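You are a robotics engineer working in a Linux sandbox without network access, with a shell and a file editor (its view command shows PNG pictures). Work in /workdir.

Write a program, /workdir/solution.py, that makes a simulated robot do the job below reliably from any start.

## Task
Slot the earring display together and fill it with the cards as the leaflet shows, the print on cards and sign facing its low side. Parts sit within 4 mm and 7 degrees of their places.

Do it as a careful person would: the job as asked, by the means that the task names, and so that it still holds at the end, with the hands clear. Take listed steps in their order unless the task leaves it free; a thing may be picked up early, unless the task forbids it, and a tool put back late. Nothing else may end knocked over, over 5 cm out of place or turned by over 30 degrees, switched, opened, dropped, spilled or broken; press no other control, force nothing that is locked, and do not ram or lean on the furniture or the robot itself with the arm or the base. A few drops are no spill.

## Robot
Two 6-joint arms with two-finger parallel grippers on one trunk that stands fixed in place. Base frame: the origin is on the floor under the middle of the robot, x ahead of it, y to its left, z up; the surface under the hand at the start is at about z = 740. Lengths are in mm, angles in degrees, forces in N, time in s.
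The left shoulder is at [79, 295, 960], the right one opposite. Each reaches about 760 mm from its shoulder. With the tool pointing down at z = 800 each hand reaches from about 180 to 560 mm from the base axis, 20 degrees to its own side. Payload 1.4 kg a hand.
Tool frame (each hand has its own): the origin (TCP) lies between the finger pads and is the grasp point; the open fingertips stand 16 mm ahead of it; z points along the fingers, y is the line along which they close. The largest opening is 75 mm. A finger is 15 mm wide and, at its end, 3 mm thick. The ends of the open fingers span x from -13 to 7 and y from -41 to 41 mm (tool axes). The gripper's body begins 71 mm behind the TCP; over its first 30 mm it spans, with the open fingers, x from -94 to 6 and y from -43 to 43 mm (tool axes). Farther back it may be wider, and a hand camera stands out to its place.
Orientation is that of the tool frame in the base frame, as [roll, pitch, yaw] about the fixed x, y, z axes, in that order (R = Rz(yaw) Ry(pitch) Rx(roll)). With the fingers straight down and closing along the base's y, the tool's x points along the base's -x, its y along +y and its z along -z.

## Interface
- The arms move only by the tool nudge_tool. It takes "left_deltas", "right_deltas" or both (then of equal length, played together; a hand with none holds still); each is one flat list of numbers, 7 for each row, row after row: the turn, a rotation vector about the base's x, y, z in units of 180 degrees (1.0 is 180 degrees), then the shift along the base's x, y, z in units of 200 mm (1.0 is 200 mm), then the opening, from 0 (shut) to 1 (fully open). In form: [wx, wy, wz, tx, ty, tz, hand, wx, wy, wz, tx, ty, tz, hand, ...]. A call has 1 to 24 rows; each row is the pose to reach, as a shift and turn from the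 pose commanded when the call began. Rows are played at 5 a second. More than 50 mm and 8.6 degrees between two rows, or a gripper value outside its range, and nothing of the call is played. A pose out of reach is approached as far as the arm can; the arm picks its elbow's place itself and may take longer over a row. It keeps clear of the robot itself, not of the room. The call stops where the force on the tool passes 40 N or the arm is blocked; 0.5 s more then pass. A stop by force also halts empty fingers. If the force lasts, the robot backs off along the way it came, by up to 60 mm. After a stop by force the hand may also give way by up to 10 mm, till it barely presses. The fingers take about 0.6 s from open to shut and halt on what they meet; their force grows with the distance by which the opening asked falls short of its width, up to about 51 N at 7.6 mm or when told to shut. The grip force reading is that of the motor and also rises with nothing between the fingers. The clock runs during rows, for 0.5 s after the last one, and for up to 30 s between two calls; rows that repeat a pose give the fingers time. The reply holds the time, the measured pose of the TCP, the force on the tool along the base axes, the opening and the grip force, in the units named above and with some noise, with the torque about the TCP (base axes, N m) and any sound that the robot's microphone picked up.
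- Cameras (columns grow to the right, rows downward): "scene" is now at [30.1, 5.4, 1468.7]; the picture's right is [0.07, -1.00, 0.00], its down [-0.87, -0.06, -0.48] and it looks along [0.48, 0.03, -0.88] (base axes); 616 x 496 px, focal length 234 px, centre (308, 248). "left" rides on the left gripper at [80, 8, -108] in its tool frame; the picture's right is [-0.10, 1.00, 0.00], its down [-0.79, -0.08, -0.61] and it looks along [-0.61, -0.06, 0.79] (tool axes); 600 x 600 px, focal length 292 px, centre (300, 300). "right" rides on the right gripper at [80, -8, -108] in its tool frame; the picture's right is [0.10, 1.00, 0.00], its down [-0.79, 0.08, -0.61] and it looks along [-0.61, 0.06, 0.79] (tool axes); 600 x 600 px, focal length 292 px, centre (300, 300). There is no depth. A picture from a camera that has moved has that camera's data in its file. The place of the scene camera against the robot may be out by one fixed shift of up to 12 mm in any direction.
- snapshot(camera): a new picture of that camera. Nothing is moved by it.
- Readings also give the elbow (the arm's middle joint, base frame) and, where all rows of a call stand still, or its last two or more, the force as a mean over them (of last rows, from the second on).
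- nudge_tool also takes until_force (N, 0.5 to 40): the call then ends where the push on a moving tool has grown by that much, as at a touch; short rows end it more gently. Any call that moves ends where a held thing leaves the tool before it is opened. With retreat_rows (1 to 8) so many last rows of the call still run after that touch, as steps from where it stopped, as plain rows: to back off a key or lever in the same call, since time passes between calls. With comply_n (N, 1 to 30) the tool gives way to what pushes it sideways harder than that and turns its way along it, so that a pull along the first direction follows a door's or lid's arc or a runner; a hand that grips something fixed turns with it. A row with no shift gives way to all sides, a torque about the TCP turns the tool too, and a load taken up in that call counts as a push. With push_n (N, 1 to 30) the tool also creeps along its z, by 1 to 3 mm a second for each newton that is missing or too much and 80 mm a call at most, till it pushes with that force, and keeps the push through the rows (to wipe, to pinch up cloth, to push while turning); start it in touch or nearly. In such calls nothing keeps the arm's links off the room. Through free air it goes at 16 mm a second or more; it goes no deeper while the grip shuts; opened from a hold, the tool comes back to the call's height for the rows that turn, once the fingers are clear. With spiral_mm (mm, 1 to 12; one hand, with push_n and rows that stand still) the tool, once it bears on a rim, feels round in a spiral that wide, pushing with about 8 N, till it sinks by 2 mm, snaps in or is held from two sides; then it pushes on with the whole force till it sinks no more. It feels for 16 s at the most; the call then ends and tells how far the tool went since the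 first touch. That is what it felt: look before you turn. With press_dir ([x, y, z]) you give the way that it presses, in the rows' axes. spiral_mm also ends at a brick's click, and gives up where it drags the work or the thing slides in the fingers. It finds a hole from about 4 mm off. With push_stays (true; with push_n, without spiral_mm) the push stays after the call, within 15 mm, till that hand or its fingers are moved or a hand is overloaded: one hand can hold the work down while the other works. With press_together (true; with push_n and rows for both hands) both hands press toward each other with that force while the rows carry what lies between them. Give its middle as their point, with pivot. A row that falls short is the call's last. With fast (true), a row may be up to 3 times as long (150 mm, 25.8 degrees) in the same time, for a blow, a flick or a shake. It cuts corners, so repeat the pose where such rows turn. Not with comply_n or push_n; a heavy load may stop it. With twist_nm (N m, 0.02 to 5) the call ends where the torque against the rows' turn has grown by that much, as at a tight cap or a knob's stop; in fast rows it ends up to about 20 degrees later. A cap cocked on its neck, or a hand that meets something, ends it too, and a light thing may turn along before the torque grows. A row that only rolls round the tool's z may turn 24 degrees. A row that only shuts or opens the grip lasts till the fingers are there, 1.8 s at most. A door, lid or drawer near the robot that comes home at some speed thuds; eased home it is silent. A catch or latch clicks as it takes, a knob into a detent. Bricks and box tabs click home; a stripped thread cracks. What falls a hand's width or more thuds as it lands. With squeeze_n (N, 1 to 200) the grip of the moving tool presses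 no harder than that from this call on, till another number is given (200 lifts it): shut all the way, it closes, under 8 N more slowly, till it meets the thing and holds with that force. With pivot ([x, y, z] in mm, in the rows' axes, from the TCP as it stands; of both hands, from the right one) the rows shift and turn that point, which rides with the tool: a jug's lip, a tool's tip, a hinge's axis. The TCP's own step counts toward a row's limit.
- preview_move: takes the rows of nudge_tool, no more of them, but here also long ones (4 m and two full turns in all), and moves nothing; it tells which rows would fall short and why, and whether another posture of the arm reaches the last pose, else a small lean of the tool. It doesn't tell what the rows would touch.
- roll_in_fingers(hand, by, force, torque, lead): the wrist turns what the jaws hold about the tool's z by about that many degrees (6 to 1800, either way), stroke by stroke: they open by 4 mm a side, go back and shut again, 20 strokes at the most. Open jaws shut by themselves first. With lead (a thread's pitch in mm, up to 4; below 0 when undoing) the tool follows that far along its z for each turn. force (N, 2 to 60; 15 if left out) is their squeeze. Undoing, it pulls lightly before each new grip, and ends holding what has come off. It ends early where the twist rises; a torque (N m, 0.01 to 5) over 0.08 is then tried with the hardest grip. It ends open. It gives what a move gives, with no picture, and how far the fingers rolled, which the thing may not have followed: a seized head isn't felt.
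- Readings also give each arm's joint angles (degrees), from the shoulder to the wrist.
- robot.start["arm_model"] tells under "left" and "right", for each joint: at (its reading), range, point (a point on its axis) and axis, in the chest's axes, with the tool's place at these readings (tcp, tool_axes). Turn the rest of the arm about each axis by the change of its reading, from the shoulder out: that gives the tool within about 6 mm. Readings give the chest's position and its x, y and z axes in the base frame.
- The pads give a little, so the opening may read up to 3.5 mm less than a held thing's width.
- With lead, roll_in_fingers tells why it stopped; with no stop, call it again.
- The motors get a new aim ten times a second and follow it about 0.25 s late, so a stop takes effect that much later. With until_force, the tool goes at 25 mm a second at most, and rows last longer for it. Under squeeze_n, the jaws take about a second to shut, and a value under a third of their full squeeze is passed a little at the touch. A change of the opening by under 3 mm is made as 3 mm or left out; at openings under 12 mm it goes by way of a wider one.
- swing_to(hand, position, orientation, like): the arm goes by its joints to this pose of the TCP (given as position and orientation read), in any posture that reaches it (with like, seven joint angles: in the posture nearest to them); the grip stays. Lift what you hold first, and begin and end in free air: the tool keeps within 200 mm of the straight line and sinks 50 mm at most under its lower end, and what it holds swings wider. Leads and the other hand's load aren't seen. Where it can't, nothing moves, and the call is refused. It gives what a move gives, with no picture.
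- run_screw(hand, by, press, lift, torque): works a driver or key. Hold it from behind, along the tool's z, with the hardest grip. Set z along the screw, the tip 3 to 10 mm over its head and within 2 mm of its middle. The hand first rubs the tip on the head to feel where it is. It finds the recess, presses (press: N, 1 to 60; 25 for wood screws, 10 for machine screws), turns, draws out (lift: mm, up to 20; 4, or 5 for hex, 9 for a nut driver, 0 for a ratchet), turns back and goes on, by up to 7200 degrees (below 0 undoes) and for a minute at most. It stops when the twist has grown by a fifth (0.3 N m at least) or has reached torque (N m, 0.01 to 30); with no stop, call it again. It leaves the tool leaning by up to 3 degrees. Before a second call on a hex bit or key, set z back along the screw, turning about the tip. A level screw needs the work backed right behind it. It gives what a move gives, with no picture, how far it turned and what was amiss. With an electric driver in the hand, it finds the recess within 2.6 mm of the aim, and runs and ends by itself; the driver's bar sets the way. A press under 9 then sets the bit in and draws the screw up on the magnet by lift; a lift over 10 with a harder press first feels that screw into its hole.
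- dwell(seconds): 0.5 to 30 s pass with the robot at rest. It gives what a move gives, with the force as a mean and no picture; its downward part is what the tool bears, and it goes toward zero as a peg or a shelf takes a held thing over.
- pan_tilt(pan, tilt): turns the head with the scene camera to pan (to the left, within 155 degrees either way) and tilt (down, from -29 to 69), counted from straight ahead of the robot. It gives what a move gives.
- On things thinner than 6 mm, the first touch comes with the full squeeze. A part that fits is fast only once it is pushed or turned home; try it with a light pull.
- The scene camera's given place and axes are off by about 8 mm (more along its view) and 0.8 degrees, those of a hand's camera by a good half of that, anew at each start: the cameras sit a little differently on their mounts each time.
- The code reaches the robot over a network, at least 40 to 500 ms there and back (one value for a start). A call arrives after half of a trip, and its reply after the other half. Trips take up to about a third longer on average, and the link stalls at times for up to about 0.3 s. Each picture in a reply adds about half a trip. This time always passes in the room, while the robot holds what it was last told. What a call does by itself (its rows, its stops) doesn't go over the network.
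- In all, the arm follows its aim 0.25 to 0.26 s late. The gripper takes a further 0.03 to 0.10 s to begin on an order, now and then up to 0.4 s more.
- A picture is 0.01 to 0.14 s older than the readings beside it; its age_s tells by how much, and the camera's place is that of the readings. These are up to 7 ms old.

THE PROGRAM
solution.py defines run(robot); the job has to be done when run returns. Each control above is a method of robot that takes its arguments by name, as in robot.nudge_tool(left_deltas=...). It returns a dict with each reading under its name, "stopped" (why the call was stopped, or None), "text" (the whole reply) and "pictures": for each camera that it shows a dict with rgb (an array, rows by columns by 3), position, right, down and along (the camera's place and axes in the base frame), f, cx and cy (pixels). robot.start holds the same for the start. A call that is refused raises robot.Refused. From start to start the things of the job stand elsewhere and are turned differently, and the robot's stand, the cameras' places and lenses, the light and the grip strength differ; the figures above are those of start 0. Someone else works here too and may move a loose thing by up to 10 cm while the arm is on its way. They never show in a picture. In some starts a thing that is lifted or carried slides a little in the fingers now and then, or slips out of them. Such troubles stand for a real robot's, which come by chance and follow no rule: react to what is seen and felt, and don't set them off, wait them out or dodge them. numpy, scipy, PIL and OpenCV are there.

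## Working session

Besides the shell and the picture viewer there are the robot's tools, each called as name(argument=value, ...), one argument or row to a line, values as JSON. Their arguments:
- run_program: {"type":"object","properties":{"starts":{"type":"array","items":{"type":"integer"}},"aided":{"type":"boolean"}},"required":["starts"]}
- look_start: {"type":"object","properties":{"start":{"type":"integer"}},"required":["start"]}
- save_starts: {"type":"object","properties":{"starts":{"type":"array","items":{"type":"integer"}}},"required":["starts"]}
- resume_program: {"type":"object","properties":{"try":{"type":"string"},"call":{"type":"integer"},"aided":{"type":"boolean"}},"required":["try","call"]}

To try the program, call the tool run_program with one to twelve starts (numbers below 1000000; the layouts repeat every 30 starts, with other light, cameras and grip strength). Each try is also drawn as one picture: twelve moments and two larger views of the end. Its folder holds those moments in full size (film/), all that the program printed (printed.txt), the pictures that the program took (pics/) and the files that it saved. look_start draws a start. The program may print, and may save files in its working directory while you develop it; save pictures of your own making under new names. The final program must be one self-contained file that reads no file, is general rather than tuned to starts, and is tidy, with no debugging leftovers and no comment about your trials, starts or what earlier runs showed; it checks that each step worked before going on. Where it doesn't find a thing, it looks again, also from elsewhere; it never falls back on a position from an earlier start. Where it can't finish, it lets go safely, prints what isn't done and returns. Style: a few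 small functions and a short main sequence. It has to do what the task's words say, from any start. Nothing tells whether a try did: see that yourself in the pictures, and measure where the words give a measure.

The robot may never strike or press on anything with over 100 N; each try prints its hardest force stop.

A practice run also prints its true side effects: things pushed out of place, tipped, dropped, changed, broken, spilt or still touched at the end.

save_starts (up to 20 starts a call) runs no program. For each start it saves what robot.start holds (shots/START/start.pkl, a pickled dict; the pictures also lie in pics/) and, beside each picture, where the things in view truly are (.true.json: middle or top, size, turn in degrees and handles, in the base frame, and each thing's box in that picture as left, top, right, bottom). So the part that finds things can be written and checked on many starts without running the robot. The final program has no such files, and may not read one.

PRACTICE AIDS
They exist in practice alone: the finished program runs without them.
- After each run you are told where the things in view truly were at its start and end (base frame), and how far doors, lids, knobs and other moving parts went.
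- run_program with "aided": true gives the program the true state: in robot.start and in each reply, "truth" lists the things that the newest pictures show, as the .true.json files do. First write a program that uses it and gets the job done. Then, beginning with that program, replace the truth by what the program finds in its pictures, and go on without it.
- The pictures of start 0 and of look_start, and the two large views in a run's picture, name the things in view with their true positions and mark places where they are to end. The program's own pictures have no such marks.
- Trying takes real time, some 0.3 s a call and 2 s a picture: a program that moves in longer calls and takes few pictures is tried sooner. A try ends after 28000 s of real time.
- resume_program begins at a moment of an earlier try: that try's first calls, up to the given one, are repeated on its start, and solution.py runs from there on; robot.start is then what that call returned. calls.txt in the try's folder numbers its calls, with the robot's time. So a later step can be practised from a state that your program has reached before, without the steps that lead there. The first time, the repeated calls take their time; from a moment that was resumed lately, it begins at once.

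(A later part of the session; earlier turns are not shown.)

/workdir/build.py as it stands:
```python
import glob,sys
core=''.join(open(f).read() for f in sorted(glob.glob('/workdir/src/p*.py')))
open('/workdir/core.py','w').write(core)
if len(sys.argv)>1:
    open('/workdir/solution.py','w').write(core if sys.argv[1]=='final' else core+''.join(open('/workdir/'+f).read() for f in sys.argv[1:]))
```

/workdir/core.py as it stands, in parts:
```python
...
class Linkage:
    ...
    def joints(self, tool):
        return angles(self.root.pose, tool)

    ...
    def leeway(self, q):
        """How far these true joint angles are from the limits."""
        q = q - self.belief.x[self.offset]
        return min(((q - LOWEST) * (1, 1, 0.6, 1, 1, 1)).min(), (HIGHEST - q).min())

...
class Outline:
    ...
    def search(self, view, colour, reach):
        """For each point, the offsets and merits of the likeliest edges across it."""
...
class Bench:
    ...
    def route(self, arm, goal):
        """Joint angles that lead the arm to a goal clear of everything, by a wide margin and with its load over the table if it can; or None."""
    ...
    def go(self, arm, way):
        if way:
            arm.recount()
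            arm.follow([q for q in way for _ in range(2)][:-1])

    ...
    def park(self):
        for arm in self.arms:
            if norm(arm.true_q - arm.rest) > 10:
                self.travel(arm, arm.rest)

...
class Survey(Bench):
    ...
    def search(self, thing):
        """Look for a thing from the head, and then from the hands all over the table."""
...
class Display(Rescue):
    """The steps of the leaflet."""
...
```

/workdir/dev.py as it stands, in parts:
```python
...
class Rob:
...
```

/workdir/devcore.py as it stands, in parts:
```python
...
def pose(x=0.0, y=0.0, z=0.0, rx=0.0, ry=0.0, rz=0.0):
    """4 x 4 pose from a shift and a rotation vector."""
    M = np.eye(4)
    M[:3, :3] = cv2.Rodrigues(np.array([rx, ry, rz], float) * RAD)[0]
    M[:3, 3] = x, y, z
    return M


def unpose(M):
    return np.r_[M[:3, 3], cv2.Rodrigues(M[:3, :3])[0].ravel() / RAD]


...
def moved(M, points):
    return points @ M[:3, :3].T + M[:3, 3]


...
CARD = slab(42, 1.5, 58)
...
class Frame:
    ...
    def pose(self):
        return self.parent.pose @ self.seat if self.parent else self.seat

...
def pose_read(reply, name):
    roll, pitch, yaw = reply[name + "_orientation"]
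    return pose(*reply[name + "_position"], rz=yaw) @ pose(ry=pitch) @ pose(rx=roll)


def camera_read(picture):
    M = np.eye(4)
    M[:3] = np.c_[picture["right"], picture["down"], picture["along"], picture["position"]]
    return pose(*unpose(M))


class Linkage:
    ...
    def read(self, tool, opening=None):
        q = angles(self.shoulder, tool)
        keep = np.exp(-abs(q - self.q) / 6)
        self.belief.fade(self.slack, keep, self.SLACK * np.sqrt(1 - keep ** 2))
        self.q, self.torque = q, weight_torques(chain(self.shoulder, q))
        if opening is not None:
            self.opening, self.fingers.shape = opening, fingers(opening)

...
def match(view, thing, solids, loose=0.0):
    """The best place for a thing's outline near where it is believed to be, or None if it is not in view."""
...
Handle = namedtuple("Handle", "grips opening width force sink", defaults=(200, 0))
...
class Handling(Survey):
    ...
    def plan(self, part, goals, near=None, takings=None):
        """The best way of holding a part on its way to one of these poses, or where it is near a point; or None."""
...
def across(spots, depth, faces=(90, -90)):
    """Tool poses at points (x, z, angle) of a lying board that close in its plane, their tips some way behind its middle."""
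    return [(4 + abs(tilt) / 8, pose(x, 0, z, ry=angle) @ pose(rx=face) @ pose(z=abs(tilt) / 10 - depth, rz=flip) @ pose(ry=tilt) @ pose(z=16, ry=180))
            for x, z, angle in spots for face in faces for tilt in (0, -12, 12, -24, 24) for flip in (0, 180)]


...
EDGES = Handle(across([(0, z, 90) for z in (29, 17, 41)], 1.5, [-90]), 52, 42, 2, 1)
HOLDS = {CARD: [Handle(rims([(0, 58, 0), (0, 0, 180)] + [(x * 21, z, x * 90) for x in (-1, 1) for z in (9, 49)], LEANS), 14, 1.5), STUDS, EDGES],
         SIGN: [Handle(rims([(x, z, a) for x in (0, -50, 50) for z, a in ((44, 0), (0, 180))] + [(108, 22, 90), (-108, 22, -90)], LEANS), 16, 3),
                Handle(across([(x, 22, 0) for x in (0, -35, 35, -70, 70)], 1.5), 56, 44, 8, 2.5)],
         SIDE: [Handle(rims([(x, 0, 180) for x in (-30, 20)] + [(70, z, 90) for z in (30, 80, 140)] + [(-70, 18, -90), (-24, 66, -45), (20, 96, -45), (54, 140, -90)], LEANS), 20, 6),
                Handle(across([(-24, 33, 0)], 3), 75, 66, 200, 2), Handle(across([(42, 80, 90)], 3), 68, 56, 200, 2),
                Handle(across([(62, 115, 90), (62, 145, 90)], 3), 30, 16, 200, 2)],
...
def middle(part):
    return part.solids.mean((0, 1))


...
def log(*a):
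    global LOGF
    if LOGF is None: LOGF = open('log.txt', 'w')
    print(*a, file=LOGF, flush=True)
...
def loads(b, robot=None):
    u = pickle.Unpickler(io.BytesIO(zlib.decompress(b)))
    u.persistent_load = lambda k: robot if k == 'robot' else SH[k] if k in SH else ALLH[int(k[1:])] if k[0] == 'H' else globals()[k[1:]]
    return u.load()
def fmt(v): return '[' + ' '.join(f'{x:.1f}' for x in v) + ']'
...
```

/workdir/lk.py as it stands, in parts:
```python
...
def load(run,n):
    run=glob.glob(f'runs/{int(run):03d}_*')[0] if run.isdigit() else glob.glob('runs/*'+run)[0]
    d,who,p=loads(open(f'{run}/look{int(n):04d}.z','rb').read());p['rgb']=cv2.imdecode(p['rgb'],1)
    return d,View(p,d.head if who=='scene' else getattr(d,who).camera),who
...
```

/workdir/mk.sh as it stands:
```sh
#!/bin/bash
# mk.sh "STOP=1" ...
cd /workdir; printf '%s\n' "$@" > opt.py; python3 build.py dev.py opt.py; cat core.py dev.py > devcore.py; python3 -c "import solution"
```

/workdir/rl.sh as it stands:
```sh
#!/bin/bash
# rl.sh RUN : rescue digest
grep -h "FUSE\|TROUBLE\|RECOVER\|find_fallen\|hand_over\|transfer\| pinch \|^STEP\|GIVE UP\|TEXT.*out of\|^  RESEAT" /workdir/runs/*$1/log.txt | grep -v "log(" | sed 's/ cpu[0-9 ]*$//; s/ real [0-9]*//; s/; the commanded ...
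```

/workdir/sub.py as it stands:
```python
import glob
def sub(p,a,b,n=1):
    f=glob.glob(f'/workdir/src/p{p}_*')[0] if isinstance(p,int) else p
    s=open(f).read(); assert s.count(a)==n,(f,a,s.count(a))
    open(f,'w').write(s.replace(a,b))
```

```bash
cd /workdir && grep -A12 "RECOVER 367" runs/035_start9/log.txt | cut -c1-150; grep "STOPPED" runs/035_start9/log.txt | head -2; cat > crop.py <<'E'
# crop.py RUN x,y,z half n n n : crops around a point
import sys
from devcore import *
run=sys.argv[1]; P=np.array(eval(sys.argv[2]),float); half=float(sys.argv[3]); ims=[]
for n in sys.argv[4:]:
    d,who,pic = loads(open(f'runs/{run}/look{int(n):04d}.z','rb').read(), type('Fake',(),{'n':0,'t':0})())
    im=cv2.imdecode(pic['rgb'],1); cam=d.head if who=='scene' else getattr(d,who).camera
    p=moved(inv(cam.pose),P); u=p[:2]/p[2]*pic['f']+(pic['cx'],pic['cy']); r=max(half/p[2]*pic['f'],8)
    M=np.array([[200/r,0,200-u[0]*200/r],[0,200/r,200-u[1]*200/r]]); c=cv2.warpAffine(im,M,(400,400),flags=cv2.INTER_CUBIC)[...,::-1].copy()
    cv2.putText(c,f'{n} {who}',(4,16),0,.6,(255,255,0),2); ims.append(c)
while len(ims)%4 and len(ims)>4: ims.append(ims[0]*0)
cv2.imwrite('v/a.png',np.vstack([np.hstack(ims[k:k+4]) for k in range(0,len(ims),4)]))
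E
python3 - <<'E'
from devcore import *
d,_,_ = loads(open('runs/035_start9/ckr367.z','rb').read(), type('Fake',(),{'n':0,'t':0})())
print([(c.colour,fmt(c.pose[:3,3])) for c in d.cards if c.colour=='red'])
E
```

```text
  RECOVER 367 None
 371 t721 go left n1 q[55, -8, 98, 72, 0, 0] err[-0.5 0.3 -1.3 0.8 0.3 0.3] bias[0.2 0.1 0.3 -0.1 -0.1 -0.1]
 373 t727 go right n1 q[-55, -8, 98, 72, 0, 0]
 375 t728 look scene base77 holder72 stand74 rail67 rail73 rail63 side68 side76 sign0
 377 t730 look scene base76 holder72 stand75 rail67 rail73 rail64 side68 side75 sign0
 379 t738 go left n1 q[-11, 52, 63, 68, 2, -26]
 380 t738 look left base75 holder72 side60 rail70 rail72 rail73
 381 t744 go left n1 q[-10, 30, 88, 49, -35, 74]
 382 t744 look left base79 stand55 holder56 rail64 rail60 rail60 side54 side40 sign66
 385 t760 go right n2 q[65, 19, 94, 29, -37, 72]
 386 t760 look right base58 holder66 stand82 rail70 rail75 rail74 side54 side54 sign40
 387 t767 go left n1 q[13, 1, 121, 1, -35, 24]
 388 t767 look left side63 sign69
   STOPPED 367 INJECTED slip [438.5 167.9 944.8]
[('red', '[439.9 168.1 885.1]'), ('red', '[436.5 203.6 746.0]'), ('red', '[372.9 264.3 746.0]')]
```

```bash
cd /workdir && python3 crop.py 035_start9 437,200,775 80 375 380 382 388 && cp v/a.png v/b.png && ls runs/035_start6/look* | sed 's/.*look//; s/.z//' | awk '$1>1599 && $1<1635' | tr '\n' ' ' && grep -B22 "RECOVER 1599" runs/035_start6/log.txt | cut -c1-170 && python3 crop.py 035_start6 419,65,746 90 1612 1614 1619 1634 2>&1 | tail -1; python3 -c "
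import cv2,numpy as np
cv2.imwrite('v/a.png',np.vstack([cv2.imread('v/b.png'),cv2.imread('v/a.png')]))"
```

```text
1608 1610 1613 1616 1619 1627 1629 1632 1634  1571 t3014 look left base69 holder77 stand71 rail54 rail46 side60 side51 sign65 red0
 1572 t3016 hover left n1 [-0.2 0.2 0.3 -0.1 0.1 0.1]
 1574 t3019 close_on green card True w0.6 off[0.8 0.0 -0.2 0.0 -0.2 0.0]
 1577 t3030 go left n2 q[-49, 51, 56, 61, -15, 46]
 1579 t3030 look right base77 holder71 stand84 rail68 rail69 rail75 side71 side62 sign63 yell73 gree71 gree84 red74 gree*78 yell66 yell79 red89 red0
 1579 t3030 look left base74 stand61 rail64 rail75 side49 rail74 sign87 gree*55 yell61 yell64 red77 gree78 red67 yell63 gree0
 1582 t3032 look right base76 holder75 stand83 rail66 rail68 rail74 side68 side59 sign64 yell78 gree72 gree82 red75 gree*80 yell65 yell78 red87 red0
 1582 t3032 look left base70 stand59 rail58 rail70 side43 rail71 sign55 gree*51 yell61 yell61 red71 gree77 red64 yell65
 1583 t3036 hover left n1 [-0.5 1.0 1.7 -0.0 0.2 0.1]
 1585 t3036 look right base77 holder72 stand84 rail70 rail70 rail75 side72 side64 sign64 yell77 gree73 gree84 red76 gree*77 yell68 yell78 red88 red0
 1585 t3036 look left base71 stand54 rail66 rail63 side45 rail69 sign63 yell60 gree*52 yell64 gree75 red71 red67 yell63
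 1587 t3041 hover left n2 [0.5 0.4 0.8 -0.2 0.1 0.0]
 1590 t3043 look right base76 holder74 stand83 rail71 rail69 rail74 side73 side65 sign63 yell87 gree73 gree84 red74 gree*70 yell73 yell74 red88 red0
 1590 t3043 look left base66 stand49 rail67 rail69 side46 rail66 sign72 yell60 gree74 gree*56 yell62 red72 red63 yell57
   DOWN green card [-0.5 -0.2 -0.1] [-0.5 -0.2 -0.3] r-0.1
 1594 t3047 look right base76 holder73 stand83 rail71 rail70 rail74 side72 side64 sign64 yell87 gree74 gree83 red70 gree*69 yell72 yell75 red86 red0
 1594 t3047 look left base64 stand49 rail66 rail68 side45 rail65 sign48 yell60 gree73 gree*54 yell61 red71 red65 yell56
   pressed [-0.0 0.0 -5.0] -> [-0.5 -0.1 -0.1] [-0.5 -0.1 -0.4] r0.0 
 1599 t3052 look right base77 holder72 stand84 rail71 rail71 rail73 side73 side61 sign64 yell69 gree74 gree83 red75 gree71 yell66 yell78 red89 red0
 1599 t3052 look left base71 stand54 rail65 rail69 side48 rail67 sign44 yell60 gree62 yell62 red73 gree78 red68 yell63 gree68
  STATE LEAN1.2 side h0.4 x-0.3 r1.9; side h0.2 x-0.2 r0.4; rail h-0.1 x-0.4 r-0.2; rail h0.2 x-0.2 r-2.0; rail h0.1 x-0.9 r-0.0; gree h-0.1 x-0.1 r2.1;
STEP 7 set_lost_cards call 1599 t 3052.1 real 4139 cpu 524
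  RECOVER 1599 None
FileNotFoundError: [Errno 2] No such file or directory: 'runs/035_start6/look1612.z'
```

```bash
cd /workdir && python3 crop.py 035_start6 419,65,746 90 1610 1613 1619 1634 2>&1 | tail -1; python3 -c "
import cv2,numpy as np
cv2.imwrite('v/a.png',np.vstack([cv2.imread('v/b.png'),cv2.imread('v/a.png')]))"; ./rl.sh 035_start6 130 | head -24
```

```text
[0] [1]   TROUBLE there is no room to put a rail aside
R72 [2]   TROUBLE the side does not go in
R389 [3]   FUSE rail 355
  TROUBLE the left : INJECTED slip
R590  614 t1130 find_fallen rail mid[382.0 78.5 774.9] x[-3.0 9.3 -2.1] y[8.8 3.5 3.2] z[3.7 -0.9 -9.3] orientedFalse
 624 t1157 pinch rail left True w17.1/18 F[-1.2 0.8 0.7]
 649 t1239 transfer left [30.0 0.0 20.0] tilt0 flip0 q[-81.0, 13.0, 116.0, 29.0, 67.0, 83.0]
 665 t1274 pinch rail right True w17.6/18 F[1.0 0.9 0.7]
 671 t1299 hand_over rail now right
rs [4] rs   FUSE red card 82
  TROUBLE the right : INJECTED slip
R905  919 t1711 find_fallen red card mid[437.4 190.8 756.9] x[-1.8 -9.8 -0.0] y[0.0 0.0 -10.0] z[9.8 -1.8 -0.0] orientedTrue
 929 t1730 pinch red card left True w25.9/27 F[-1.2 -0.3 4.9]
  TROUBLE the left : stopped in row 5 (left hand): the held thing left the tool
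R930  944 t1762 find_fallen red card mid[437.4 192.5 758.8] x[-1.8 -9.8 0.4] y[0.2 -0.4 -10.0] z[9.8 -1.8 0.3] orientedTrue
 953 t1782 pinch red card left True w24.9/27 F[-0.8 -0.6 4.5]
  TROUBLE the left : stopped in row 4 (left hand): the held thing left the tool
R954  969 t1818 find_fallen red card mid[438.2 190.3 757.4] x[-1.9 -9.8 -0.0] y[0.0 0.0 -10.0] z[9.8 -1.9 0.0] orientedTrue
 978 t1838 pinch red card left True w26.1/27 F[0.6 -0.8 4.8]
 985 t1861 transfer left [0.0 0.0 59.0] tilt-10 flip1 q[-49.0, 5.0, 104.0, 20.0, -5.0, 31.0]
 1002 t1896 pinch red card right True w0.6/1.5 F[-1.5 -0.5 1.0]
 1006 t1909 hand_over red card now right
rs   FUSE red card 289
  TROUBLE the left : INJECTED slip
```

View /workdir/v/a.png

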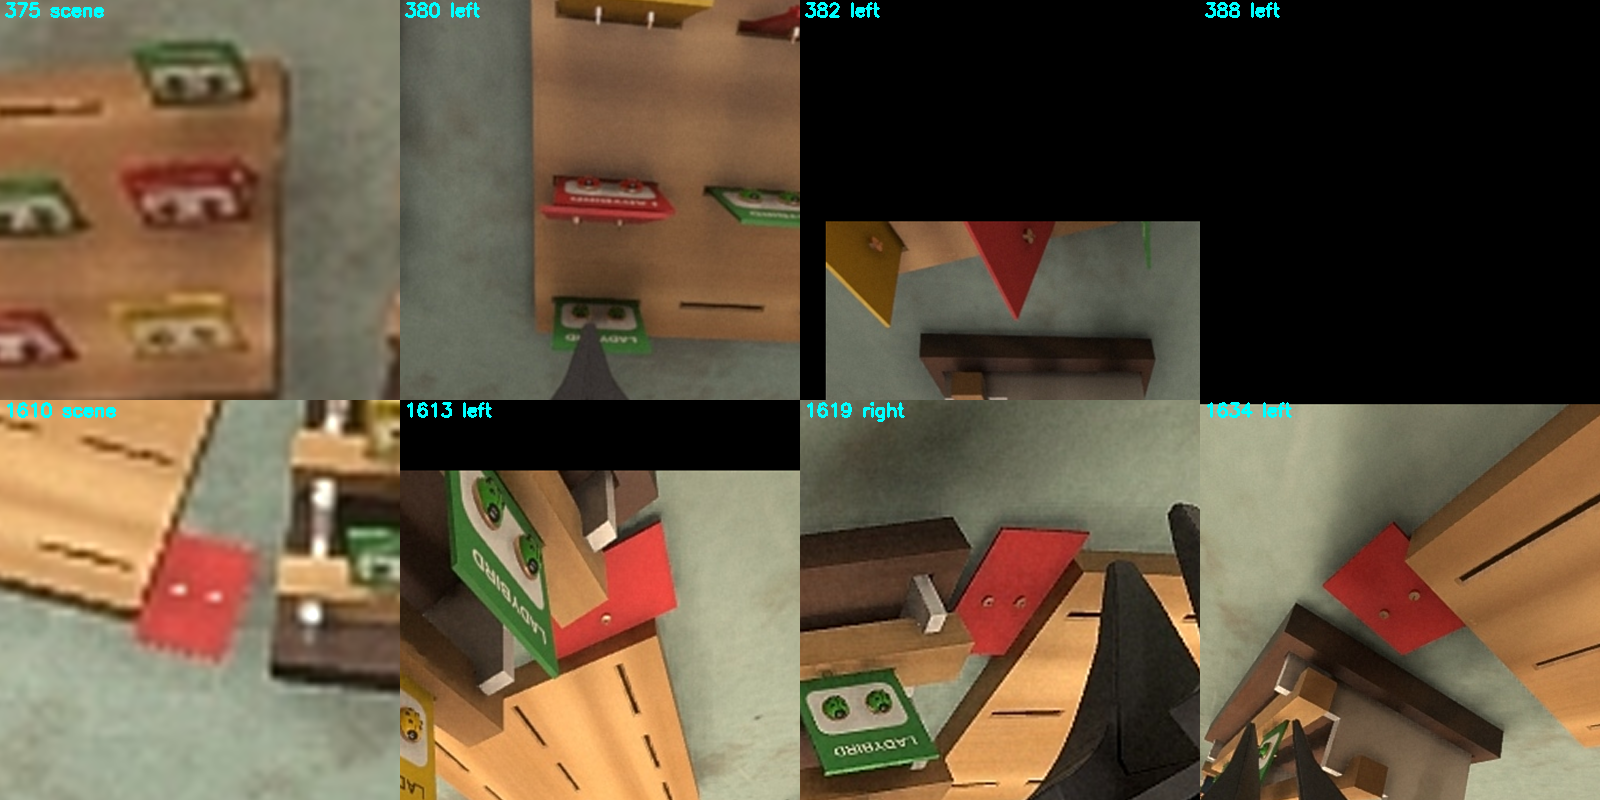

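```bash
cd /workdir && cat > ed.py <<'E'
from sub import sub
sub(8,'''EDGES = Handle(across([(0, z, 90) for z in (29, 17, 41)], 1.5, [-90]), 52, 42, 2, 1)
''','''EDGES = Handle(across([(0, z, 90) for z in (29, 17, 41)], 1.5, [-90]), 52, 42, 2, 1)
ENDS = Handle([(cost + 4, grip) for cost, grip in across([(x, 29, 0) for x in (0, -11, 11)], 1.5, [-90])], 68, 58, 2, 1)
''')
sub(8,"STUDS, EDGES],","STUDS, EDGES, ENDS],")
E
python3 ed.py; ./mk.sh STOP=99; sed -n '/^STEP 2/,/RECOVER 389/p' runs/035_start6/log.txt | grep -v " look \| go " | cut -c1-150 | head -60; python3 - <<'E'
from devcore import *
import devcore,sys
devcore.LOGF=sys.stdout
d,_,_ = loads(open('runs/035_start6/ckr1634.z','rb').read(), type('Fake',(),{'n':0,'t':0})())
part=[c for c in d.cards if c.parent is d.floor][0]
for part.handle in HOLDS[CARD]:
    p=d.plan(part,[part.pose],middle(part)); print(part.handle.width, p and (p.arm.name,p.merit))
E
```

```text
STEP 2 set_sides call 131 t 343.4 real 774 cpu 138
 131 t343 plan side right [22.0 0.0 88.0] tilt39 flip0 lean0
 138 t358 hover right n1 [0.8 -0.4 0.8 -0.1 -0.0 -0.1]
 140 t360 close_on side True w5.4 off[1.5 0.0 0.6 0.0 -1.1 0.0]
 151 t388 hover right n1 [-0.9 0.9 2.4 0.1 -0.1 0.0]
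 154 t391 hover right n1 [-0.3 -0.2 0.6 0.0 -0.1 0.1]
   DOWN side [4.1 0.8 12.5] [4.1 1.9 13.6] r-0.0
   eased [0.0 -0.0 -2.5] [0.0 0.0 0.0] [-1.5 -1.5 0.0] -> [4.2 0.2 12.7] [4.2 1.8 13.6] r-0.3 
   eased [0.0 -0.0 -2.5] [-2.7 0.0 0.0] [-0.0 -2.7 0.0] -> [4.0 -1.1 13.0] [4.0 0.3 13.7] r-0.7 
   eased [0.0 -0.0 -2.5] [-3.9 3.9 -0.0] [0.0 0.0 0.0] -> [-27.4 26.0 7.7] [-28.1 31.7 -5.2] r4.0 
 175 t416 hover right n1 [-0.4 0.8 -0.5 0.1 0.1 -0.1]
 179 t422 hover right n2 [0.4 -0.6 1.6 -0.1 -0.0 -0.0]
   DOWN side [5.4 1.3 13.0] [5.4 1.2 13.6] r0.2
   eased [0.0 -0.0 -2.5] [-1.5 -0.8 0.0] [0.0 -0.7 -0.0] -> [5.9 -0.1 13.3] [5.9 1.0 13.6] r-0.5 
   eased [0.0 -0.0 -2.5] [-2.7 -0.0 0.0] [0.0 -2.7 0.0] -> [5.2 -8.0 13.8] [5.2 -6.9 13.6] r-2.2 
 197 t449 hover right n1 [1.0 -0.1 1.2 -0.1 -0.3 0.1]
 205 t462 hover right n6 [-0.8 -0.7 -1.2 -0.2 0.1 0.1]
   DOWN side [3.6 2.5 13.6] [3.6 2.8 13.7] r0.3
   eased [0.0 -0.0 -2.5] [-1.5 -0.8 0.0] [0.0 -0.7 0.0] -> [3.6 0.5 13.7] [3.6 2.2 13.6] r-0.2 
   eased [0.0 -0.0 -2.5] [-2.7 -0.0 0.0] [0.0 -2.7 0.0] -> [2.1 -8.3 14.2] [2.1 -7.0 13.7] r-2.1 
 224 t492 hover right n2 [-0.1 -0.4 2.2 0.0 -0.1 0.2]
 227 t495 hover right n1 [0.0 -0.1 -1.4 -0.1 -0.1 0.0]
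   DOWN side [4.1 1.2 12.9] [4.1 1.3 13.9] r0.4
   eased [0.0 -0.0 -2.5] [-1.5 -0.8 0.0] [0.0 -0.7 0.0] -> [4.2 0.2 13.2] [4.2 1.3 13.8] r-0.0 
   eased [0.0 -0.0 -2.5] [-2.7 0.0 0.0] [-0.0 -2.7 0.0] -> [3.4 -6.0 13.7] [3.4 -5.0 13.7] r-1.4 
   eased [0.0 -0.0 -2.5] [-3.9 2.0 -0.0] [0.0 1.9 -0.0] -> [-2.5 0.4 13.7] [-2.6 0.6 9.1] r0.1 
   eased [0.0 -0.0 -2.5] [3.9 0.1 -0.0] [0.0 0.0 0.0] -> [0.2 -0.2 9.8] [0.2 0.4 9.4] r0.1 
   pressed [0.0 -0.0 -11.0] -> [-0.1 -0.2 -0.2] [-0.1 0.1 -0.3] r-0.2 
  STATE side h-0.2 x-0.5 r-0.4;
 255 t525 plan side right [22.0 0.0 88.0] tilt39 flip0 lean0
 263 t545 hover right n2 [1.0 -0.1 1.2 -0.2 -0.1 0.1]
 265 t547 close_on side True w5.4 off[-0.3 0.0 0.8 0.0 0.0 0.0]
 275 t568 hover right n1 [-0.1 0.3 0.5 -0.1 0.3 0.4]
 282 t580 hover right n5 [-0.0 -0.1 -0.7 -0.1 -0.1 -0.3]
   DOWN side [6.9 0.5 11.9] [6.9 1.5 13.8] r-0.1
 291 t593 hover right n1 [-0.2 0.4 1.0 0.1 0.1 0.2]
 294 t596 hover right n1 [-0.3 0.3 0.4 0.1 -0.0 0.0]
   DOWN side [5.9 0.7 12.2] [5.9 1.6 13.7] r0.1
   eased [0.0 -0.0 -2.5] [0.0 0.0 0.0] [-1.5 -1.5 -0.0] -> [6.7 0.8 12.4] [6.7 1.7 13.7] r-0.1 
 307 t615 hover right n1 [0.4 0.6 0.3 -0.0 -0.2 0.2]
 314 t626 hover right n5 [0.6 0.0 1.6 -0.1 0.1 0.1]
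   DOWN side [4.5 1.9 13.4] [4.5 2.6 13.5] r0.2
   eased [0.0 -0.0 -2.5] [-1.5 -0.7 -0.0] [-0.0 -0.7 0.0] -> [5.4 0.4 13.5] [5.3 2.4 13.4] r-0.3 
   eased [0.0 -0.0 -2.5] [-2.7 -0.0 0.0] [0.0 -2.7 -0.0] -> [5.6 -2.1 13.5] [5.5 -0.8 13.6] r-0.9 
   eased [0.0 -0.0 -2.5] [-3.9 3.9 -0.0] [0.0 0.0 0.0] -> [2.4 22.0 15.3] [2.3 21.9 14.0] r3.7 
 335 t654 hover right n1 [-0.6 0.4 0.2 0.2 0.1 0.3]
 338 t658 hover right n1 [0.1 0.3 0.7 0.0 0.0 -0.0]
   DOWN side [8.0 0.2 11.3] [8.0 0.9 13.9] r0.1
 347 t673 hover right n1 [0.9 -0.4 1.3 -0.1 -0.4 0.1]
 351 t678 hover right n2 [-0.2 0.2 0.4 0.1 0.1 -0.2]
   DOWN side [5.5 2.3 13.6] [5.5 2.4 13.9] r0.4
   eased [0.0 -0.0 -2.5] [-1.5 -0.8 -0.0] [0.0 -0.7 0.0] -> [5.9 0.9 13.5] [5.9 2.3 13.7] r0.0 
   eased [0.0 -0.0 -2.5] [-2.7 -1.3 -0.0] [-0.0 -1.3 0.0] -> [5.5 -8.3 13.8] [5.5 -6.3 13.4] r-2.1 
 368 t700 hover right n1 [0.9 -1.0 -0.0 -0.2 -0.1 -0.0]
 376 t714 hover right n6 [-0.1 0.2 0.6 -0.0 0.0 -0.1]
   DOWN side [3.5 2.3 13.5] [3.5 2.8 13.6] r0.3
   eased [0.0 -0.0 -2.5] [-1.5 -0.8 -0.0] [0.0 -0.7 -0.0] -> [4.2 1.5 13.5] [4.1 2.8 13.6] r0.0 
   eased [0.0 -0.0 -2.5] [-2.7 -1.3 -0.0] [-0.0 -1.3 -0.0] -> [4.4 -7.4 13.7] [4.4 -6.1 13.7] r-2.0 
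  RECOVER 389 None
1.5 None
27 None
42 None
58 ('left', np.float64(3.666066774411914))
```

```bash
cd /workdir && sed -n '/^STEP 2/,/ 160 t/p' runs/035_start6/log.txt | cut -c1-170 | head -30; cat > dq.py <<'E'
import sys, glob
from devcore import *
run=sys.argv[1]; a,b=int(sys.argv[2]),int(sys.argv[3])
for f in sorted(glob.glob(f'runs/{run}/look*.z')):
    n=int(f[-6:-2])
    if a<=n<=b:
        d,who,pic = loads(open(f,'rb').read(), type('Fake',(),{'n':0,'t':0})())
        for arm in d.arms:
            if arm.held: print(n, who[0], 'q', fmt(arm.q), 'aim-q', fmt(10*(arm.aim-arm.q)), 'bias', fmt(10*arm.bias), 'rel', fmt(unpose(inv(d.base.pose)@arm.held.pose)[:3]), 'F', fmt(arm.force))
E
python3 dq.py 035_start6 144 158;  python3 dq.py 035_start6 273 298
```

```text
STEP 2 set_sides call 131 t 343.4 real 774 cpu 138
 131 t343 plan side right [22.0 0.0 88.0] tilt39 flip0 lean0
 134 t352 go right n2 q[-21, 22, 104, 19, 17, -22]
 135 t352 look right stand73 side58 side64 sign52
 137 t355 look right stand73 side53 side53 sign51
 138 t358 hover right n1 [0.8 -0.4 0.8 -0.1 -0.0 -0.1]
 140 t360 close_on side True w5.4 off[1.5 0.0 0.6 0.0 -1.1 0.0]
 143 t371 go right n2 q[43, 39, 81, 33, -27, 42]
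 145 t371 look left 
 145 t371 look right base77 holder87 side*59
 148 t384 go left n1 q[-10, 49, 54, 76, -49, 66]
 150 t384 look left base68 stand66 holder62 rail72 side*64 side56 sign68
 150 t384 look right base76 holder85 side*57
 151 t388 hover right n1 [-0.9 0.9 2.4 0.1 -0.1 0.0]
 153 t388 look left base70 stand70 holder63 rail69 side*64 side66 sign67
 153 t388 look right base70 holder86 side*56
 154 t391 hover right n1 [-0.3 -0.2 0.6 0.0 -0.1 0.1]
 157 t393 look left base67 stand74 holder63 rail73 side*60 side49 sign75
 157 t393 look right base76 holder83 side*55
   DOWN side [4.1 0.8 12.5] [4.1 1.9 13.6] r-0.0
 161 t397 look left base67 stand73 holder62 rail74 side*60 side50 sign78
 161 t397 look right base76 holder83 side*53
   eased [0.0 -0.0 -2.5] [0.0 0.0 0.0] [-1.5 -1.5 0.0] -> [4.2 0.2 12.7] [4.2 1.8 13.6] r-0.3 
 165 t401 look left base65 stand71 holder63 rail72 side*59 side50 sign75
 165 t401 look right base76 holder83 side*52
   eased [0.0 -0.0 -2.5] [-2.7 0.0 0.0] [-0.0 -2.7 0.0] -> [4.0 -1.1 13.0] [4.0 0.3 13.7] r-0.7 
 169 t405 look left base69 stand74 holder64 rail87 side*56 side62 sign79
 169 t405 look right holder84 base72 rail75 side*59
   eased [0.0 -0.0 -2.5] [-3.9 3.9 -0.0] [0.0 0.0 0.0] -> [-27.4 26.0 7.7] [-28.1 31.7 -5.2] r4.0 
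 172 t413 go left n1 q[2, 43, 62, 80, -65, 95]
144 l q [42.1 39.3 80.9 31.9 -28.0 39.5] aim-q [3.5 -2.3 2.1 -5.6 -6.2 4.4] bias [-0.3 -2.4 -2.8 -1.4 -0.2 0.5] rel [-98.7 1.8 41.1] F [-1.6 -2.4 -1.0]
145 r q [42.1 39.3 80.9 31.9 -28.0 39.5] aim-q [3.5 -2.3 2.1 -5.6 -6.2 4.4] bias [-0.3 -2.4 -2.8 -1.4 -0.2 0.5] rel [-98.7 1.8 41.1] F [-1.6 -2.4 -1.0]
149 l q [42.4 39.9 82.0 29.9 -28.1 39.9] aim-q [3.1 -1.8 4.7 -2.6 -5.9 3.1] bias [0.2 -2.4 -2.9 -1.6 -1.3 0.0] rel [-101.0 3.0 30.4] F [-0.5 -0.4 -0.1]
150 r q [42.4 39.9 82.0 29.9 -28.1 39.9] aim-q [3.1 -1.8 4.7 -2.6 -5.9 3.1] bias [0.2 -2.4 -2.9 -1.6 -1.3 0.0] rel [-101.2 4.4 28.4] F [-0.5 -0.4 -0.1]
152 l q [42.2 40.4 80.8 31.3 -27.2 39.8] aim-q [1.0 1.4 4.3 -3.6 0.5 2.8] bias [-1.1 -0.0 -2.8 -2.8 -0.9 -0.3] rel [-101.5 1.6 28.6] F [0.5 0.0 0.6]
153 r q [42.2 40.4 80.8 31.3 -27.2 39.8] aim-q [1.0 1.4 4.3 -3.6 0.5 2.8] bias [-1.1 -0.0 -2.8 -2.8 -0.9 -0.3] rel [-101.9 1.0 28.6] F [0.5 0.0 0.6]
156 l q [41.9 41.2 81.5 29.5 -27.3 39.4] aim-q [0.8 8.1 9.6 -10.2 2.4 8.1] bias [-1.3 0.9 -3.2 -3.2 -0.7 -0.2] rel [-101.1 4.4 19.7] F [-2.3 -2.5 4.2]
157 r q [41.9 41.2 81.5 29.5 -27.3 39.4] aim-q [0.8 8.1 9.6 -10.2 2.4 8.1] bias [-1.3 0.9 -3.2 -3.2 -0.7 -0.2] rel [-101.5 4.2 20.6] F [-2.3 -2.5 4.2]
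273 l q [19.8 14.5 122.6 6.1 -17.4 19.6] aim-q [1.8 -1.7 2.9 -3.4 -3.4 2.3] bias [-0.5 -1.0 -3.1 -4.2 1.2 -1.2] rel [99.5 -3.8 29.2] F [0.2 0.5 -0.4]
274 r q [19.8 14.5 122.6 6.1 -17.4 19.6] aim-q [1.8 -1.7 2.9 -3.4 -3.4 2.3] bias [-0.5 -1.0 -3.1 -4.2 1.2 -1.2] rel [99.5 -2.9 29.0] F [0.2 0.5 -0.4]
276 l q [19.6 15.9 121.3 6.1 -17.4 19.2] aim-q [0.9 -2.9 7.9 -7.8 -0.2 4.6] bias [-0.9 -1.4 -1.7 -5.4 0.0 0.8] rel [98.9 2.2 26.8] F [0.4 -0.2 0.7]
277 r q [19.6 15.9 121.3 6.1 -17.4 19.2] aim-q [0.9 -2.9 7.9 -7.8 -0.2 4.6] bias [-0.9 -1.4 -1.7 -5.4 0.0 0.8] rel [99.2 2.3 26.7] F [0.4 -0.2 0.7]
284 l q [19.5 16.8 122.5 2.9 -17.8 18.9] aim-q [0.1 4.9 10.9 -10.3 6.0 6.9] bias [-1.1 -1.9 -1.9 -6.3 1.6 0.4] rel [99.0 6.9 19.5] F [-2.0 -0.1 3.9]
285 r q [19.5 16.8 122.5 2.9 -17.8 18.9] aim-q [0.1 4.9 10.9 -10.3 6.0 6.9] bias [-1.1 -1.9 -1.9 -6.3 1.6 0.4] rel [99.0 6.8 20.4] F [-2.0 -0.1 3.9]
289 l q [19.4 15.1 121.4 5.5 -17.9 18.8] aim-q [-0.4 -15.7 -2.9 3.3 1.9 1.3] bias [-1.3 -2.9 -2.7 -5.5 1.7 0.4] rel [100.5 7.5 32.6] F [-0.3 -0.5 -2.0]
290 r q [19.4 15.1 121.4 5.5 -17.9 18.8] aim-q [-0.4 -15.7 -2.9 3.3 1.9 1.3] bias [-1.3 -2.9 -2.7 -5.5 1.7 0.4] rel [100.6 7.1 31.1] F [-0.3 -0.5 -2.0]
292 l q [19.3 15.4 121.8 5.6 -17.4 19.3] aim-q [1.2 -2.1 4.5 -5.8 -0.6 5.0] bias [-1.3 -1.8 -2.5 -6.2 0.5 1.2] rel [99.0 2.3 27.3] F [0.1 -0.9 -0.3]
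293 r q [19.3 15.4 121.8 5.6 -17.4 19.3] aim-q [1.2 -2.1 4.5 -5.8 -0.6 5.0] bias [-1.3 -1.8 -2.5 -6.2 0.5 1.2] rel [99.1 2.6 28.3] F [0.1 -0.9 -0.3]
296 l q [19.4 16.6 122.6 3.0 -17.7 19.0] aim-q [0.1 8.1 9.5 -13.0 0.2 8.2] bias [-1.5 -1.0 -2.9 -6.3 0.2 0.9] rel [98.4 5.6 20.0] F [0.4 -0.4 5.9]
297 r q [19.4 16.6 122.6 3.0 -17.7 19.0] aim-q [0.1 8.1 9.5 -13.0 0.2 8.2] bias [-1.5 -1.0 -2.9 -6.3 0.2 0.9] rel [98.6 5.8 20.6] F [0.4 -0.4 5.9]
```

```bash
cd /workdir && cat > sd.py <<'E'
import glob,re,sys,numpy as np
name=sys.argv[1]
for f in sorted(sum([glob.glob(f'runs/{r}_*/log.txt') for r in sys.argv[2:]],[])):
    out=[]; L=open(f).read().split('\n')
    for k,l in enumerate(L):
        if f'close_on {name} True' in l or (name=='card' and 'card True' in l and 'close_on' in l): out.append('|')
        m=re.search(rf'DOWN .*{name} \[(.*?)\] \[(.*?)\]',l)
        if m:
            a,b=(np.array(x.split(),float) for x in m.groups()); h=max(a[2],b[2])
            out.append(f'({a[0]:.1f},{(a[1]+b[1])/2:.1f},{h:.0f})' if h>dict(side=12,card=8,rail=5.5,sign=12)[name] else '.')
    print(f[5:-8],''.join(out)[:230])
E
python3 sd.py side 027 034 035; sed -n '/RECOVER 389/,/^STEP 3/p' runs/035_start6/log.txt | grep -v " look " | cut -c1-150 | head
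```

```text
027_start31 |.|.
027_start32 |.|.
027_start35 |.|.
027_start36 |.|.
027_start37 |.|.
027_start39 |(1.8,-0.1,13)|(0.6,0.6,13)
027_start40 |.|(1.1,-0.9,12)
027_start41 |.|
027_start43 |(1.2,0.6,13)|.
027_start46 |.|.
027_start53 |.|.
027_start54 
034_start13 |(0.9,3.8,14)|(0.8,0.6,12)
034_start22 |.|.
034_start41 |.|
034_start53 |.|..
034_start54 |.|.
034_start8 |.|.
035_start1 |.|(1.2,-0.6,13)
035_start12 |.|(1.6,2.5,14).
035_start16 
035_start2 |.|.
035_start20 |.|.
035_start25 |.||(0.8,-0.8,13)
035_start3 |.||.
035_start41 |.|.
035_start53 |.|(1.2,4.0,14).
035_start6 |(4.1,1.4,14)(5.4,1.2,14)(3.6,2.6,14)(4.1,1.2,14)|(6.9,1.0,14)(5.9,1.1,14)(4.5,2.2,14)(8.0,0.6,14)(5.5,2.3,14)(3.5,2.5,14)(4.0,2.1,14)(5.1,2.6,14)(8.7,0.6,14)(2.1,-0.4,13)
035_start7 
035_start9 |(1.1,3.8,14)|.
  RECOVER 389 None
 394 t744 go left n1 q[55, -8, 98, 72, 0, 0]
 396 t751 go right n1 q[-55, -8, 98, 72, 0, 0]
 398 t752 plan side right [23.9 -0.7 94.5] tilt41 flip0 lean0
 400 t760 go right n1 q[20, 12, 123, 8, -17, 22]
 405 t773 go left n1 q[-45, 16, 108, 19, 7, -31]
 408 t776 hover right n1 [0.0 1.7 1.2 0.1 -0.0 0.1]
 411 t780 hover right n1 [-0.3 0.4 -0.2 -0.1 0.0 0.1]
   DOWN side [4.0 1.8 13.3] [4.0 2.4 13.9] r0.2
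   eased [0.0 -0.0 -2.5] [-1.5 -0.7 0.0] [-0.0 -0.7 0.0] -> [4.8 0.7 13.6] [4.8 2.4 13.9] r-0.1 
```

```bash
cd /workdir && cat > hv.py <<'E'
import glob,re,sys
from devcore import *
for run in sys.argv[1:]:
    L=open(f'runs/{run}/log.txt').read().split('STEP 2')[1].split('STEP 3')[0].split('\n'); out=[]
    for k,l in enumerate(L[:-4]):
        m=re.match(r' (\d+) t\d+ hover (\w+) n\d \[(.*)\]',l)
        if m and ' look ' in L[k+1] and L[k+1].split()[0]==str(int(m[1])+2) and len(out)<4:
            d,who,pic = loads(open(f'runs/{run}/look{int(m[1])+1:04d}.z','rb').read(), type('Fake',(),{'n':0,'t':0})())
            arm=getattr(d,m[2]); r=unpose(inv(d.base.pose)@arm.held.pose)[:3]; o=np.array([r[1], -(r[0]-100*np.sign(r[0])), r[2]-28])
            out.append(fmt(o-np.array(m[3].split(),float)[:3]))
    print(run,*out)
E
python3 hv.py 035_start6 035_start1 035_start12 035_start53 035_start9 035_start3 035_start20 035_start25 034_start13 034_start22; grep -n "skew" src/*.py | cut -c1-200
```

```text
035_start6 [2.5 0.6 -1.8] [2.5 0.4 -1.5] [2.7 0.5 -1.8] [2.3 0.6 -1.6]
035_start1 [-0.0 -0.1 0.2] [0.1 -0.1 -0.3]
035_start12 [0.4 -0.2 0.4] [0.6 -0.0 0.2] [0.4 -0.3 0.1]
035_start53 [0.0 0.0 0.0] [0.0 0.2 -0.2] [0.2 0.1 -0.1]
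035_start9 [-0.1 0.0 0.2] [-0.1 -0.1 0.3]
035_start3 [0.0 0.2 0.0] [0.3 0.1 -0.2]
035_start20 [0.3 -0.1 -0.4] [0.2 0.2 -0.1]
035_start25 [0.2 -0.1 0.4] [-0.2 0.1 -0.1]
034_start13 [-0.1 0.8 0.0] [0.2 0.5 0.2]
034_start22 [0.3 -0.1 0.1] [0.6 0.1 -0.2]
src/p2_belief.py:166:        self.skew = pose(*(tool @ self.mount - camera)[:3, 3])
src/p5_bench.py:60:            arm.read(arm.skew @ camera_read(picture) @ inv(arm.mount))
```

```bash
cd /workdir && sed -n 138,218p src/p2_belief.py
```

```text
    return torque


def pose_read(reply, name):
    roll, pitch, yaw = reply[name + "_orientation"]
    return pose(*reply[name + "_position"], rz=yaw) @ pose(ry=pitch) @ pose(rx=roll)


def camera_read(picture):
    M = np.eye(4)
    M[:3] = np.c_[picture["right"], picture["down"], picture["along"], picture["position"]]
    return pose(*unpose(M))


class Linkage:
    """An arm as a place: where its tool truly is, given the joint readings."""
    OFFSET = (0.7, 1.0, 1.0, 2.5, 2.2, 2.5)
    SAG = (0.01, 0.1, 0.15, 0.6, 1.0, 0.5)
    SLACK = np.array([0.1, 0.1, 0.12, 0.2, 0.25, 0.25])

    def __init__(self, belief, name, start):
        self.belief, self.name = belief, name
        self.shoulder = pose(60, 300 if name == "left" else -300, 960)
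        self.root = Frame(belief, None, self.shoulder, (12, 10, 6, 0.4, 0.6, 0.1))
        self.offset, self.sag, self.slack = belief.add(self.OFFSET), belief.add(self.SAG), belief.add(self.SLACK)
        tool, camera = pose_read(start, name), camera_read(start["pictures"][name])
        self.mount = inv(tool) @ camera
        self.mount[:3, 3] = 79.8, 7.8 if name == "left" else -7.8, -108
        self.skew = pose(*(tool @ self.mount - camera)[:3, 3])
        self.camera = Frame(belief, self, self.mount, (4, 4, 6, 0.3, 0.3, 0.3))
        self.fingers = Thing("fingers", None, "black", self, np.eye(4), np.full(6, 0.03))
        self.q = np.zeros(6)
        self.read(tool, start[name + "_gripper_width"])

    def read(self, tool, opening=None):
        q = angles(self.shoulder, tool)
        keep = np.exp(-abs(q - self.q) / 6)
        self.belief.fade(self.slack, keep, self.SLACK * np.sqrt(1 - keep ** 2))
        self.q, self.torque = q, weight_torques(chain(self.shoulder, q))
        if opening is not None:
            self.opening, self.fingers.shape = opening, fingers(opening)

    def error(self, torque):
        x = self.belief.x
        return x[self.offset] + x[self.slack] + x[self.sag] * torque

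    @property
    def true_q(self):
        return self.q + self.error(self.torque)

    @property
    def pose(self):
        return chain(self.root.pose, self.true_q)[-1]

    def place(self):
        root, J = self.root.place()
        poses = chain(root, self.true_q)
        twists = np.array([adjoint(M)[:, 3:] @ axis for M, axis in zip(poses, AXES)]).T
        J[:, self.offset] = J[:, self.slack] = twists
        J[:, self.sag] = twists * self.torque
        return poses[-1], J

    def joints(self, tool):
        return angles(self.root.pose, tool)

    def tool(self, q):
        return chain(self.root.pose, q)[-1]

    def misreading(self, q):
        """Takes a place near the tool, as the robot reckons it at these true joint angles, to the true place."""
        return self.tool(q) @ inv(chain(self.shoulder, q - self.error(self.torque))[-1])

    def leeway(self, q):
        """How far these true joint angles are from the limits."""
        q = q - self.belief.x[self.offset]
        return min(((q - LOWEST) * (1, 1, 0.6, 1, 1, 1)).min(), (HIGHEST - q).min())

    def body(self, q, hand):
        """The solids of the arm at these true joint angles: the hand's, the palm's, the camera, the two links."""
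        poses = chain(self.root.pose, q)
        return np.concatenate([moved(poses[6], hand), moved(poses[6], PALM), moved(poses[3], WRIST), moved(poses[2], FOREARM)])
```

```bash
cd /workdir && python3 - <<'E'
from devcore import *
import pickle
for s in list(range(0,32))+[60]:
    S=pickle.load(open(f'shots/{s}/start.pkl','rb'))
    o=[]
    for n in ('left','right'):
        t,c=pose_read(S,n),camera_read(S['pictures'][n]); m=inv(t)@c; o.append(m[:3,3]-(79.8,7.8 if n=='left' else -7.8,-108))
    if abs(np.array(o)).max()>0.35: print(s, fmt(o[0]), fmt(o[1]), S['pictures']['right'].get('age_s'), S['chest position'], S['right_position'], S['right_orientation'])
E
head -c 700 runs/035_start6/calls.txt; ls runs/035_start6/pics | head -8
```

```text
0 [-0.2 -0.2 0.2] [-0.3 1.5 1.1] 0.126 [-0.2, -0.1, 960.0] [314.6, -114.6, 988.1] [-179.9, 0.5, -179.7]
1 [0.2 -0.4 0.1] [-0.9 0.9 0.6] 0.017 [-0.0, 0.0, 959.8] [324.0, -83.2, 963.4] [-179.9, 0.5, -179.9]
2 [-0.0 0.1 0.1] [1.0 -0.6 1.0] 0.029 [-0.0, -0.1, 960.1] [271.8, -32.3, 962.7] [179.9, 0.4, -179.8]
3 [0.5 0.7 0.2] [0.9 -1.3 1.1] 0.138 [0.2, -0.0, 959.9] [272.1, -1.4, 963.6] [179.7, 0.0, -179.7]
4 [0.6 0.1 -0.2] [-1.8 -1.2 2.0] 0.044 [-0.0, 0.2, 960.1] [282.4, -177.5, 1022.1] [179.7, -0.1, 180.0]
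5 [0.3 0.3 0.2] [-0.6 -0.8 0.8] 0.044 [-0.0, 0.1, 959.9] [309.2, -123.7, 964.1] [179.4, 0.2, -179.9]
6 [-0.4 0.3 0.2] [4.7 -0.1 3.5] 0.018 [0.3, -0.1, 960.0] [303.5, -139.2, 963.4] [179.5, 0.1, 180.0]
7 [0.1 -0.5 0.1] [-1.4 0.4 0.7] 0.04 [-0.1, 0.1, 960.1] [255.9, -91.4, 1009.3] [179.4, 0.0, -179.9]
8 [0.2 0.7 0.1] [0.7 -1.1 0.7] 0.032 [0.0, -0.1, 960.0] [323.3, -80.6, 963.5] [179.5, 0.1, -179.8]
9 [0.4 -0.4 0.2] [-1.1 -0.4 0.9] 0.032 [-0.1, 0.1, 959.9] [268.7, -39.3, 997.9] [179.5, -0.2, -179.8]
10 [0.3 0.8 -0.3] [0.1 -1.6 1.1] 0.036 [0.0, -0.1, 960.0] [307.3, -130.5, 991.4] [-180.0, 0.3, -179.7]
11 [0.4 0.1 0.1] [-0.0 -1.9 1.1] 0.077 [-0.1, 0.0, 959.9] [260.9, -82.2, 997.6] [-179.8, 0.2, -179.7]
12 [-0.3 -0.6 0.2] [0.1 1.4 1.2] 0.088 [-0.2, 0.1, 960.0] [273.5, -0.7, 964.5] [179.7, 0.5, -179.8]
13 [-0.2 0.5 0.0] [1.7 -0.4 1.2] 0.043 [0.0, -0.0, 960.1] [269.0, -42.0, 964.5] [179.2, 0.0, -179.9]
14 [-0.3 0.4 0.2] [1.3 -0.3 0.7] 0.102 [-0.0, -0.0, 959.9] [321.8, -91.1, 962.5] [-179.9, 0.4, -179.7]
15 [0.6 0.0 -0.1] [-1.1 -1.1 1.0] 0.042 [-0.1, 0.1, 959.9] [250.8, -104.2, 1023.6] [-179.4, -0.6, -179.7]
16 [-0.1 0.7 0.0] [1.5 -0.5 0.8] 0.092 [-0.2, 0.0, 959.9] [308.9, -121.0, 988.1] [180.0, -0.5, -179.9]
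17 [-4.1 -0.2 5.6] [0.4 -1.0 0.6] 0.041 [0.0, -0.1, 960.1] [265.0, -60.7, 963.7] [179.4, 0.0, -179.7]
18 [-0.4 0.0 0.1] [0.8 0.7 0.8] 0.022 [-0.2, -0.2, 960.0] [302.4, -141.5, 963.5] [179.5, 0.0, 179.9]
19 [-0.5 0.4 0.1] [1.6 0.1 0.8] 0.019 [0.1, 0.0, 959.8] [298.7, -146.8, 1004.2] [179.7, -0.1, -179.7]
20 [-0.7 0.2 0.0] [1.1 0.9 0.6] 0.018 [-0.1, -0.1, 960.0] [323.8, -82.3, 962.6] [179.8, 0.4, -179.8]
21 [0.6 0.1 0.3] [0.2 -1.5 0.5] 0.097 [0.1, -0.1, 960.1] [310.4, -121.5, 995.7] [179.3, 0.3, -179.9]
22 [-0.5 0.0 0.0] [0.9 0.8 0.6] 0.02 [0.1, -0.1, 960.2] [270.8, -43.1, 994.2] [179.8, 0.6, -179.9]
23 [0.4 -0.3 0.1] [-0.9 -0.9 0.8] 0.041 [-0.1, -0.1, 960.1] [309.7, -121.6, 963.9] [179.5, 0.0, -179.9]
24 [0.3 0.3 -0.3] [-0.4 -1.7 0.8] 0.026 [-0.0, -0.0, 960.1] [271.8, -32.4, 963.3] [179.9, 0.5, -179.9]
25 [0.1 0.4 0.0] [0.6 -0.9 1.0] 0.049 [0.0, 0.1, 960.0] [270.1, -33.5, 964.4] [179.4, -0.1, -179.9]
26 [-0.4 0.2 0.0] [0.6 0.7 1.5] 0.036 [-0.1, 0.0, 960.0] [298.3, -147.6, 1015.5] [179.4, 0.0, -179.8]
27 [-0.1 0.1 -0.0] [-0.1 -0.9 0.9] 0.038 [-0.1, -0.1, 960.0] [319.7, -90.4, 963.6] [-179.3, -0.2, -179.7]
28 [0.5 -0.2 -0.1] [-0.9 -0.8 0.7] 0.04 [-0.2, -0.2, 960.1] [271.1, -22.2, 963.2] [179.6, 0.0, -179.8]
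29 [0.4 0.7 -0.1] [0.1 -1.6 1.1] 0.096 [-0.0, 0.0, 960.0] [268.6, -41.9, 964.3] [179.4, -0.1, -179.7]
30 [-0.4 0.9 0.0] [1.5 -0.2 1.1] 0.044 [0.2, 0.0, 960.2] [257.4, -86.9, 1005.6] [179.3, -0.1, -179.8]
31 [0.3 -0.1 -0.1] [-1.2 -1.0 1.2] 0.05 [0.1, 0.1, 960.1] [267.3, -69.5, 999.1] [179.4, 1.1, -179.8]
60 [0.2 0.4 0.0] [0.1 -1.3 1.0] 0.022 [0.1, 0.0, 960.1] [267.1, -57.6, 1007.4] [179.9, 0.3, -179.8]
1 3.4 s nudge_tool
2 8.8 s nudge_tool
3 10.8 s nudge_tool
4 12.2 s pan_tilt
5 12.3 s snapshot
6 24.7 s nudge_tool
7 27.8 s nudge_tool
8 27.9 s snapshot
9 34.5 s nudge_tool
10 34.6 s snapshot
11 39.3 s nudge_tool
12 39.4 s snapshot
13 43.1 s nudge_tool
14 43.2 s snapshot
15 49.0 s nudge_tool
16 53.6 s nudge_tool
17 59.3 s nudge_tool
18 60.3 s nudge_tool
19 60.4 s snapshot
20 66.7 s nudge_tool
21 67.7 s nudge_tool
22 67.7 s snapshot
23 73.7 s nudge_tool
24 74.9 s nudge_tool
25 75.0 s snapshot
26 80.8 s nudge_tool
27 82.7 s nudge_tool
28 82.8 s snapshot
29 88.5 s nudge_tool
30 90.1 s nudge_tool
31 91.2 s pan_tilt
32 91.2 s snapshot
33 122.9 s nudge_tool
34 128.3 s nudge_tool
35 131.9 s nudge_to000_left.json
000_left.png
000_right.json
000_right.png
000_scene.json
000_scene.png
006_scene.json
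006_scene.png
```

```bash
cd /workdir
cat > e8.py <<'E'
def run(robot):
    rob = Rob(robot); d = Display(rob); out = []
    rs = np.random.default_rng(1)
    for arm in d.arms:
        out.append((arm.name, pose_read(robot.start, arm.name), pose_read(robot.start, arm.name), camera_read(robot.start['pictures'][arm.name]), robot.start[arm.name + '_joint angles']))
    d.park()
    for arm in d.arms:
        s = np.sign(arm.shoulder[1, 3]); n = 0
        while n < 9:
            q = arm.joints(pose(rs.uniform(280, 450), s * rs.uniform(100, 400), rs.uniform(980, 1100), rz=180 + rs.uniform(-90, 90)) @ pose(0, 0, 0, *rs.uniform(-35, 35, 2)) @ pose(rx=180))
            if arm.leeway(q) < 10 or (way := d.route(arm, q)) is None: continue
            n += 1; d.go(arm, way); a = pose_read(rob.last, arm.name)
            c = camera_read(rob.snapshot(camera=arm.name)['pictures'][arm.name]); r = rob.dwell(seconds=0.5)
            out.append((arm.name, a, pose_read(r, arm.name), c, r[arm.name + '_joint angles']))
        d.park()
    pickle.dump(out, open('skew.pkl', 'wb'))
E
./mk.sh STOP=99; python3 build.py dev.py opt.py e8.py
```

```text
(no output)
```

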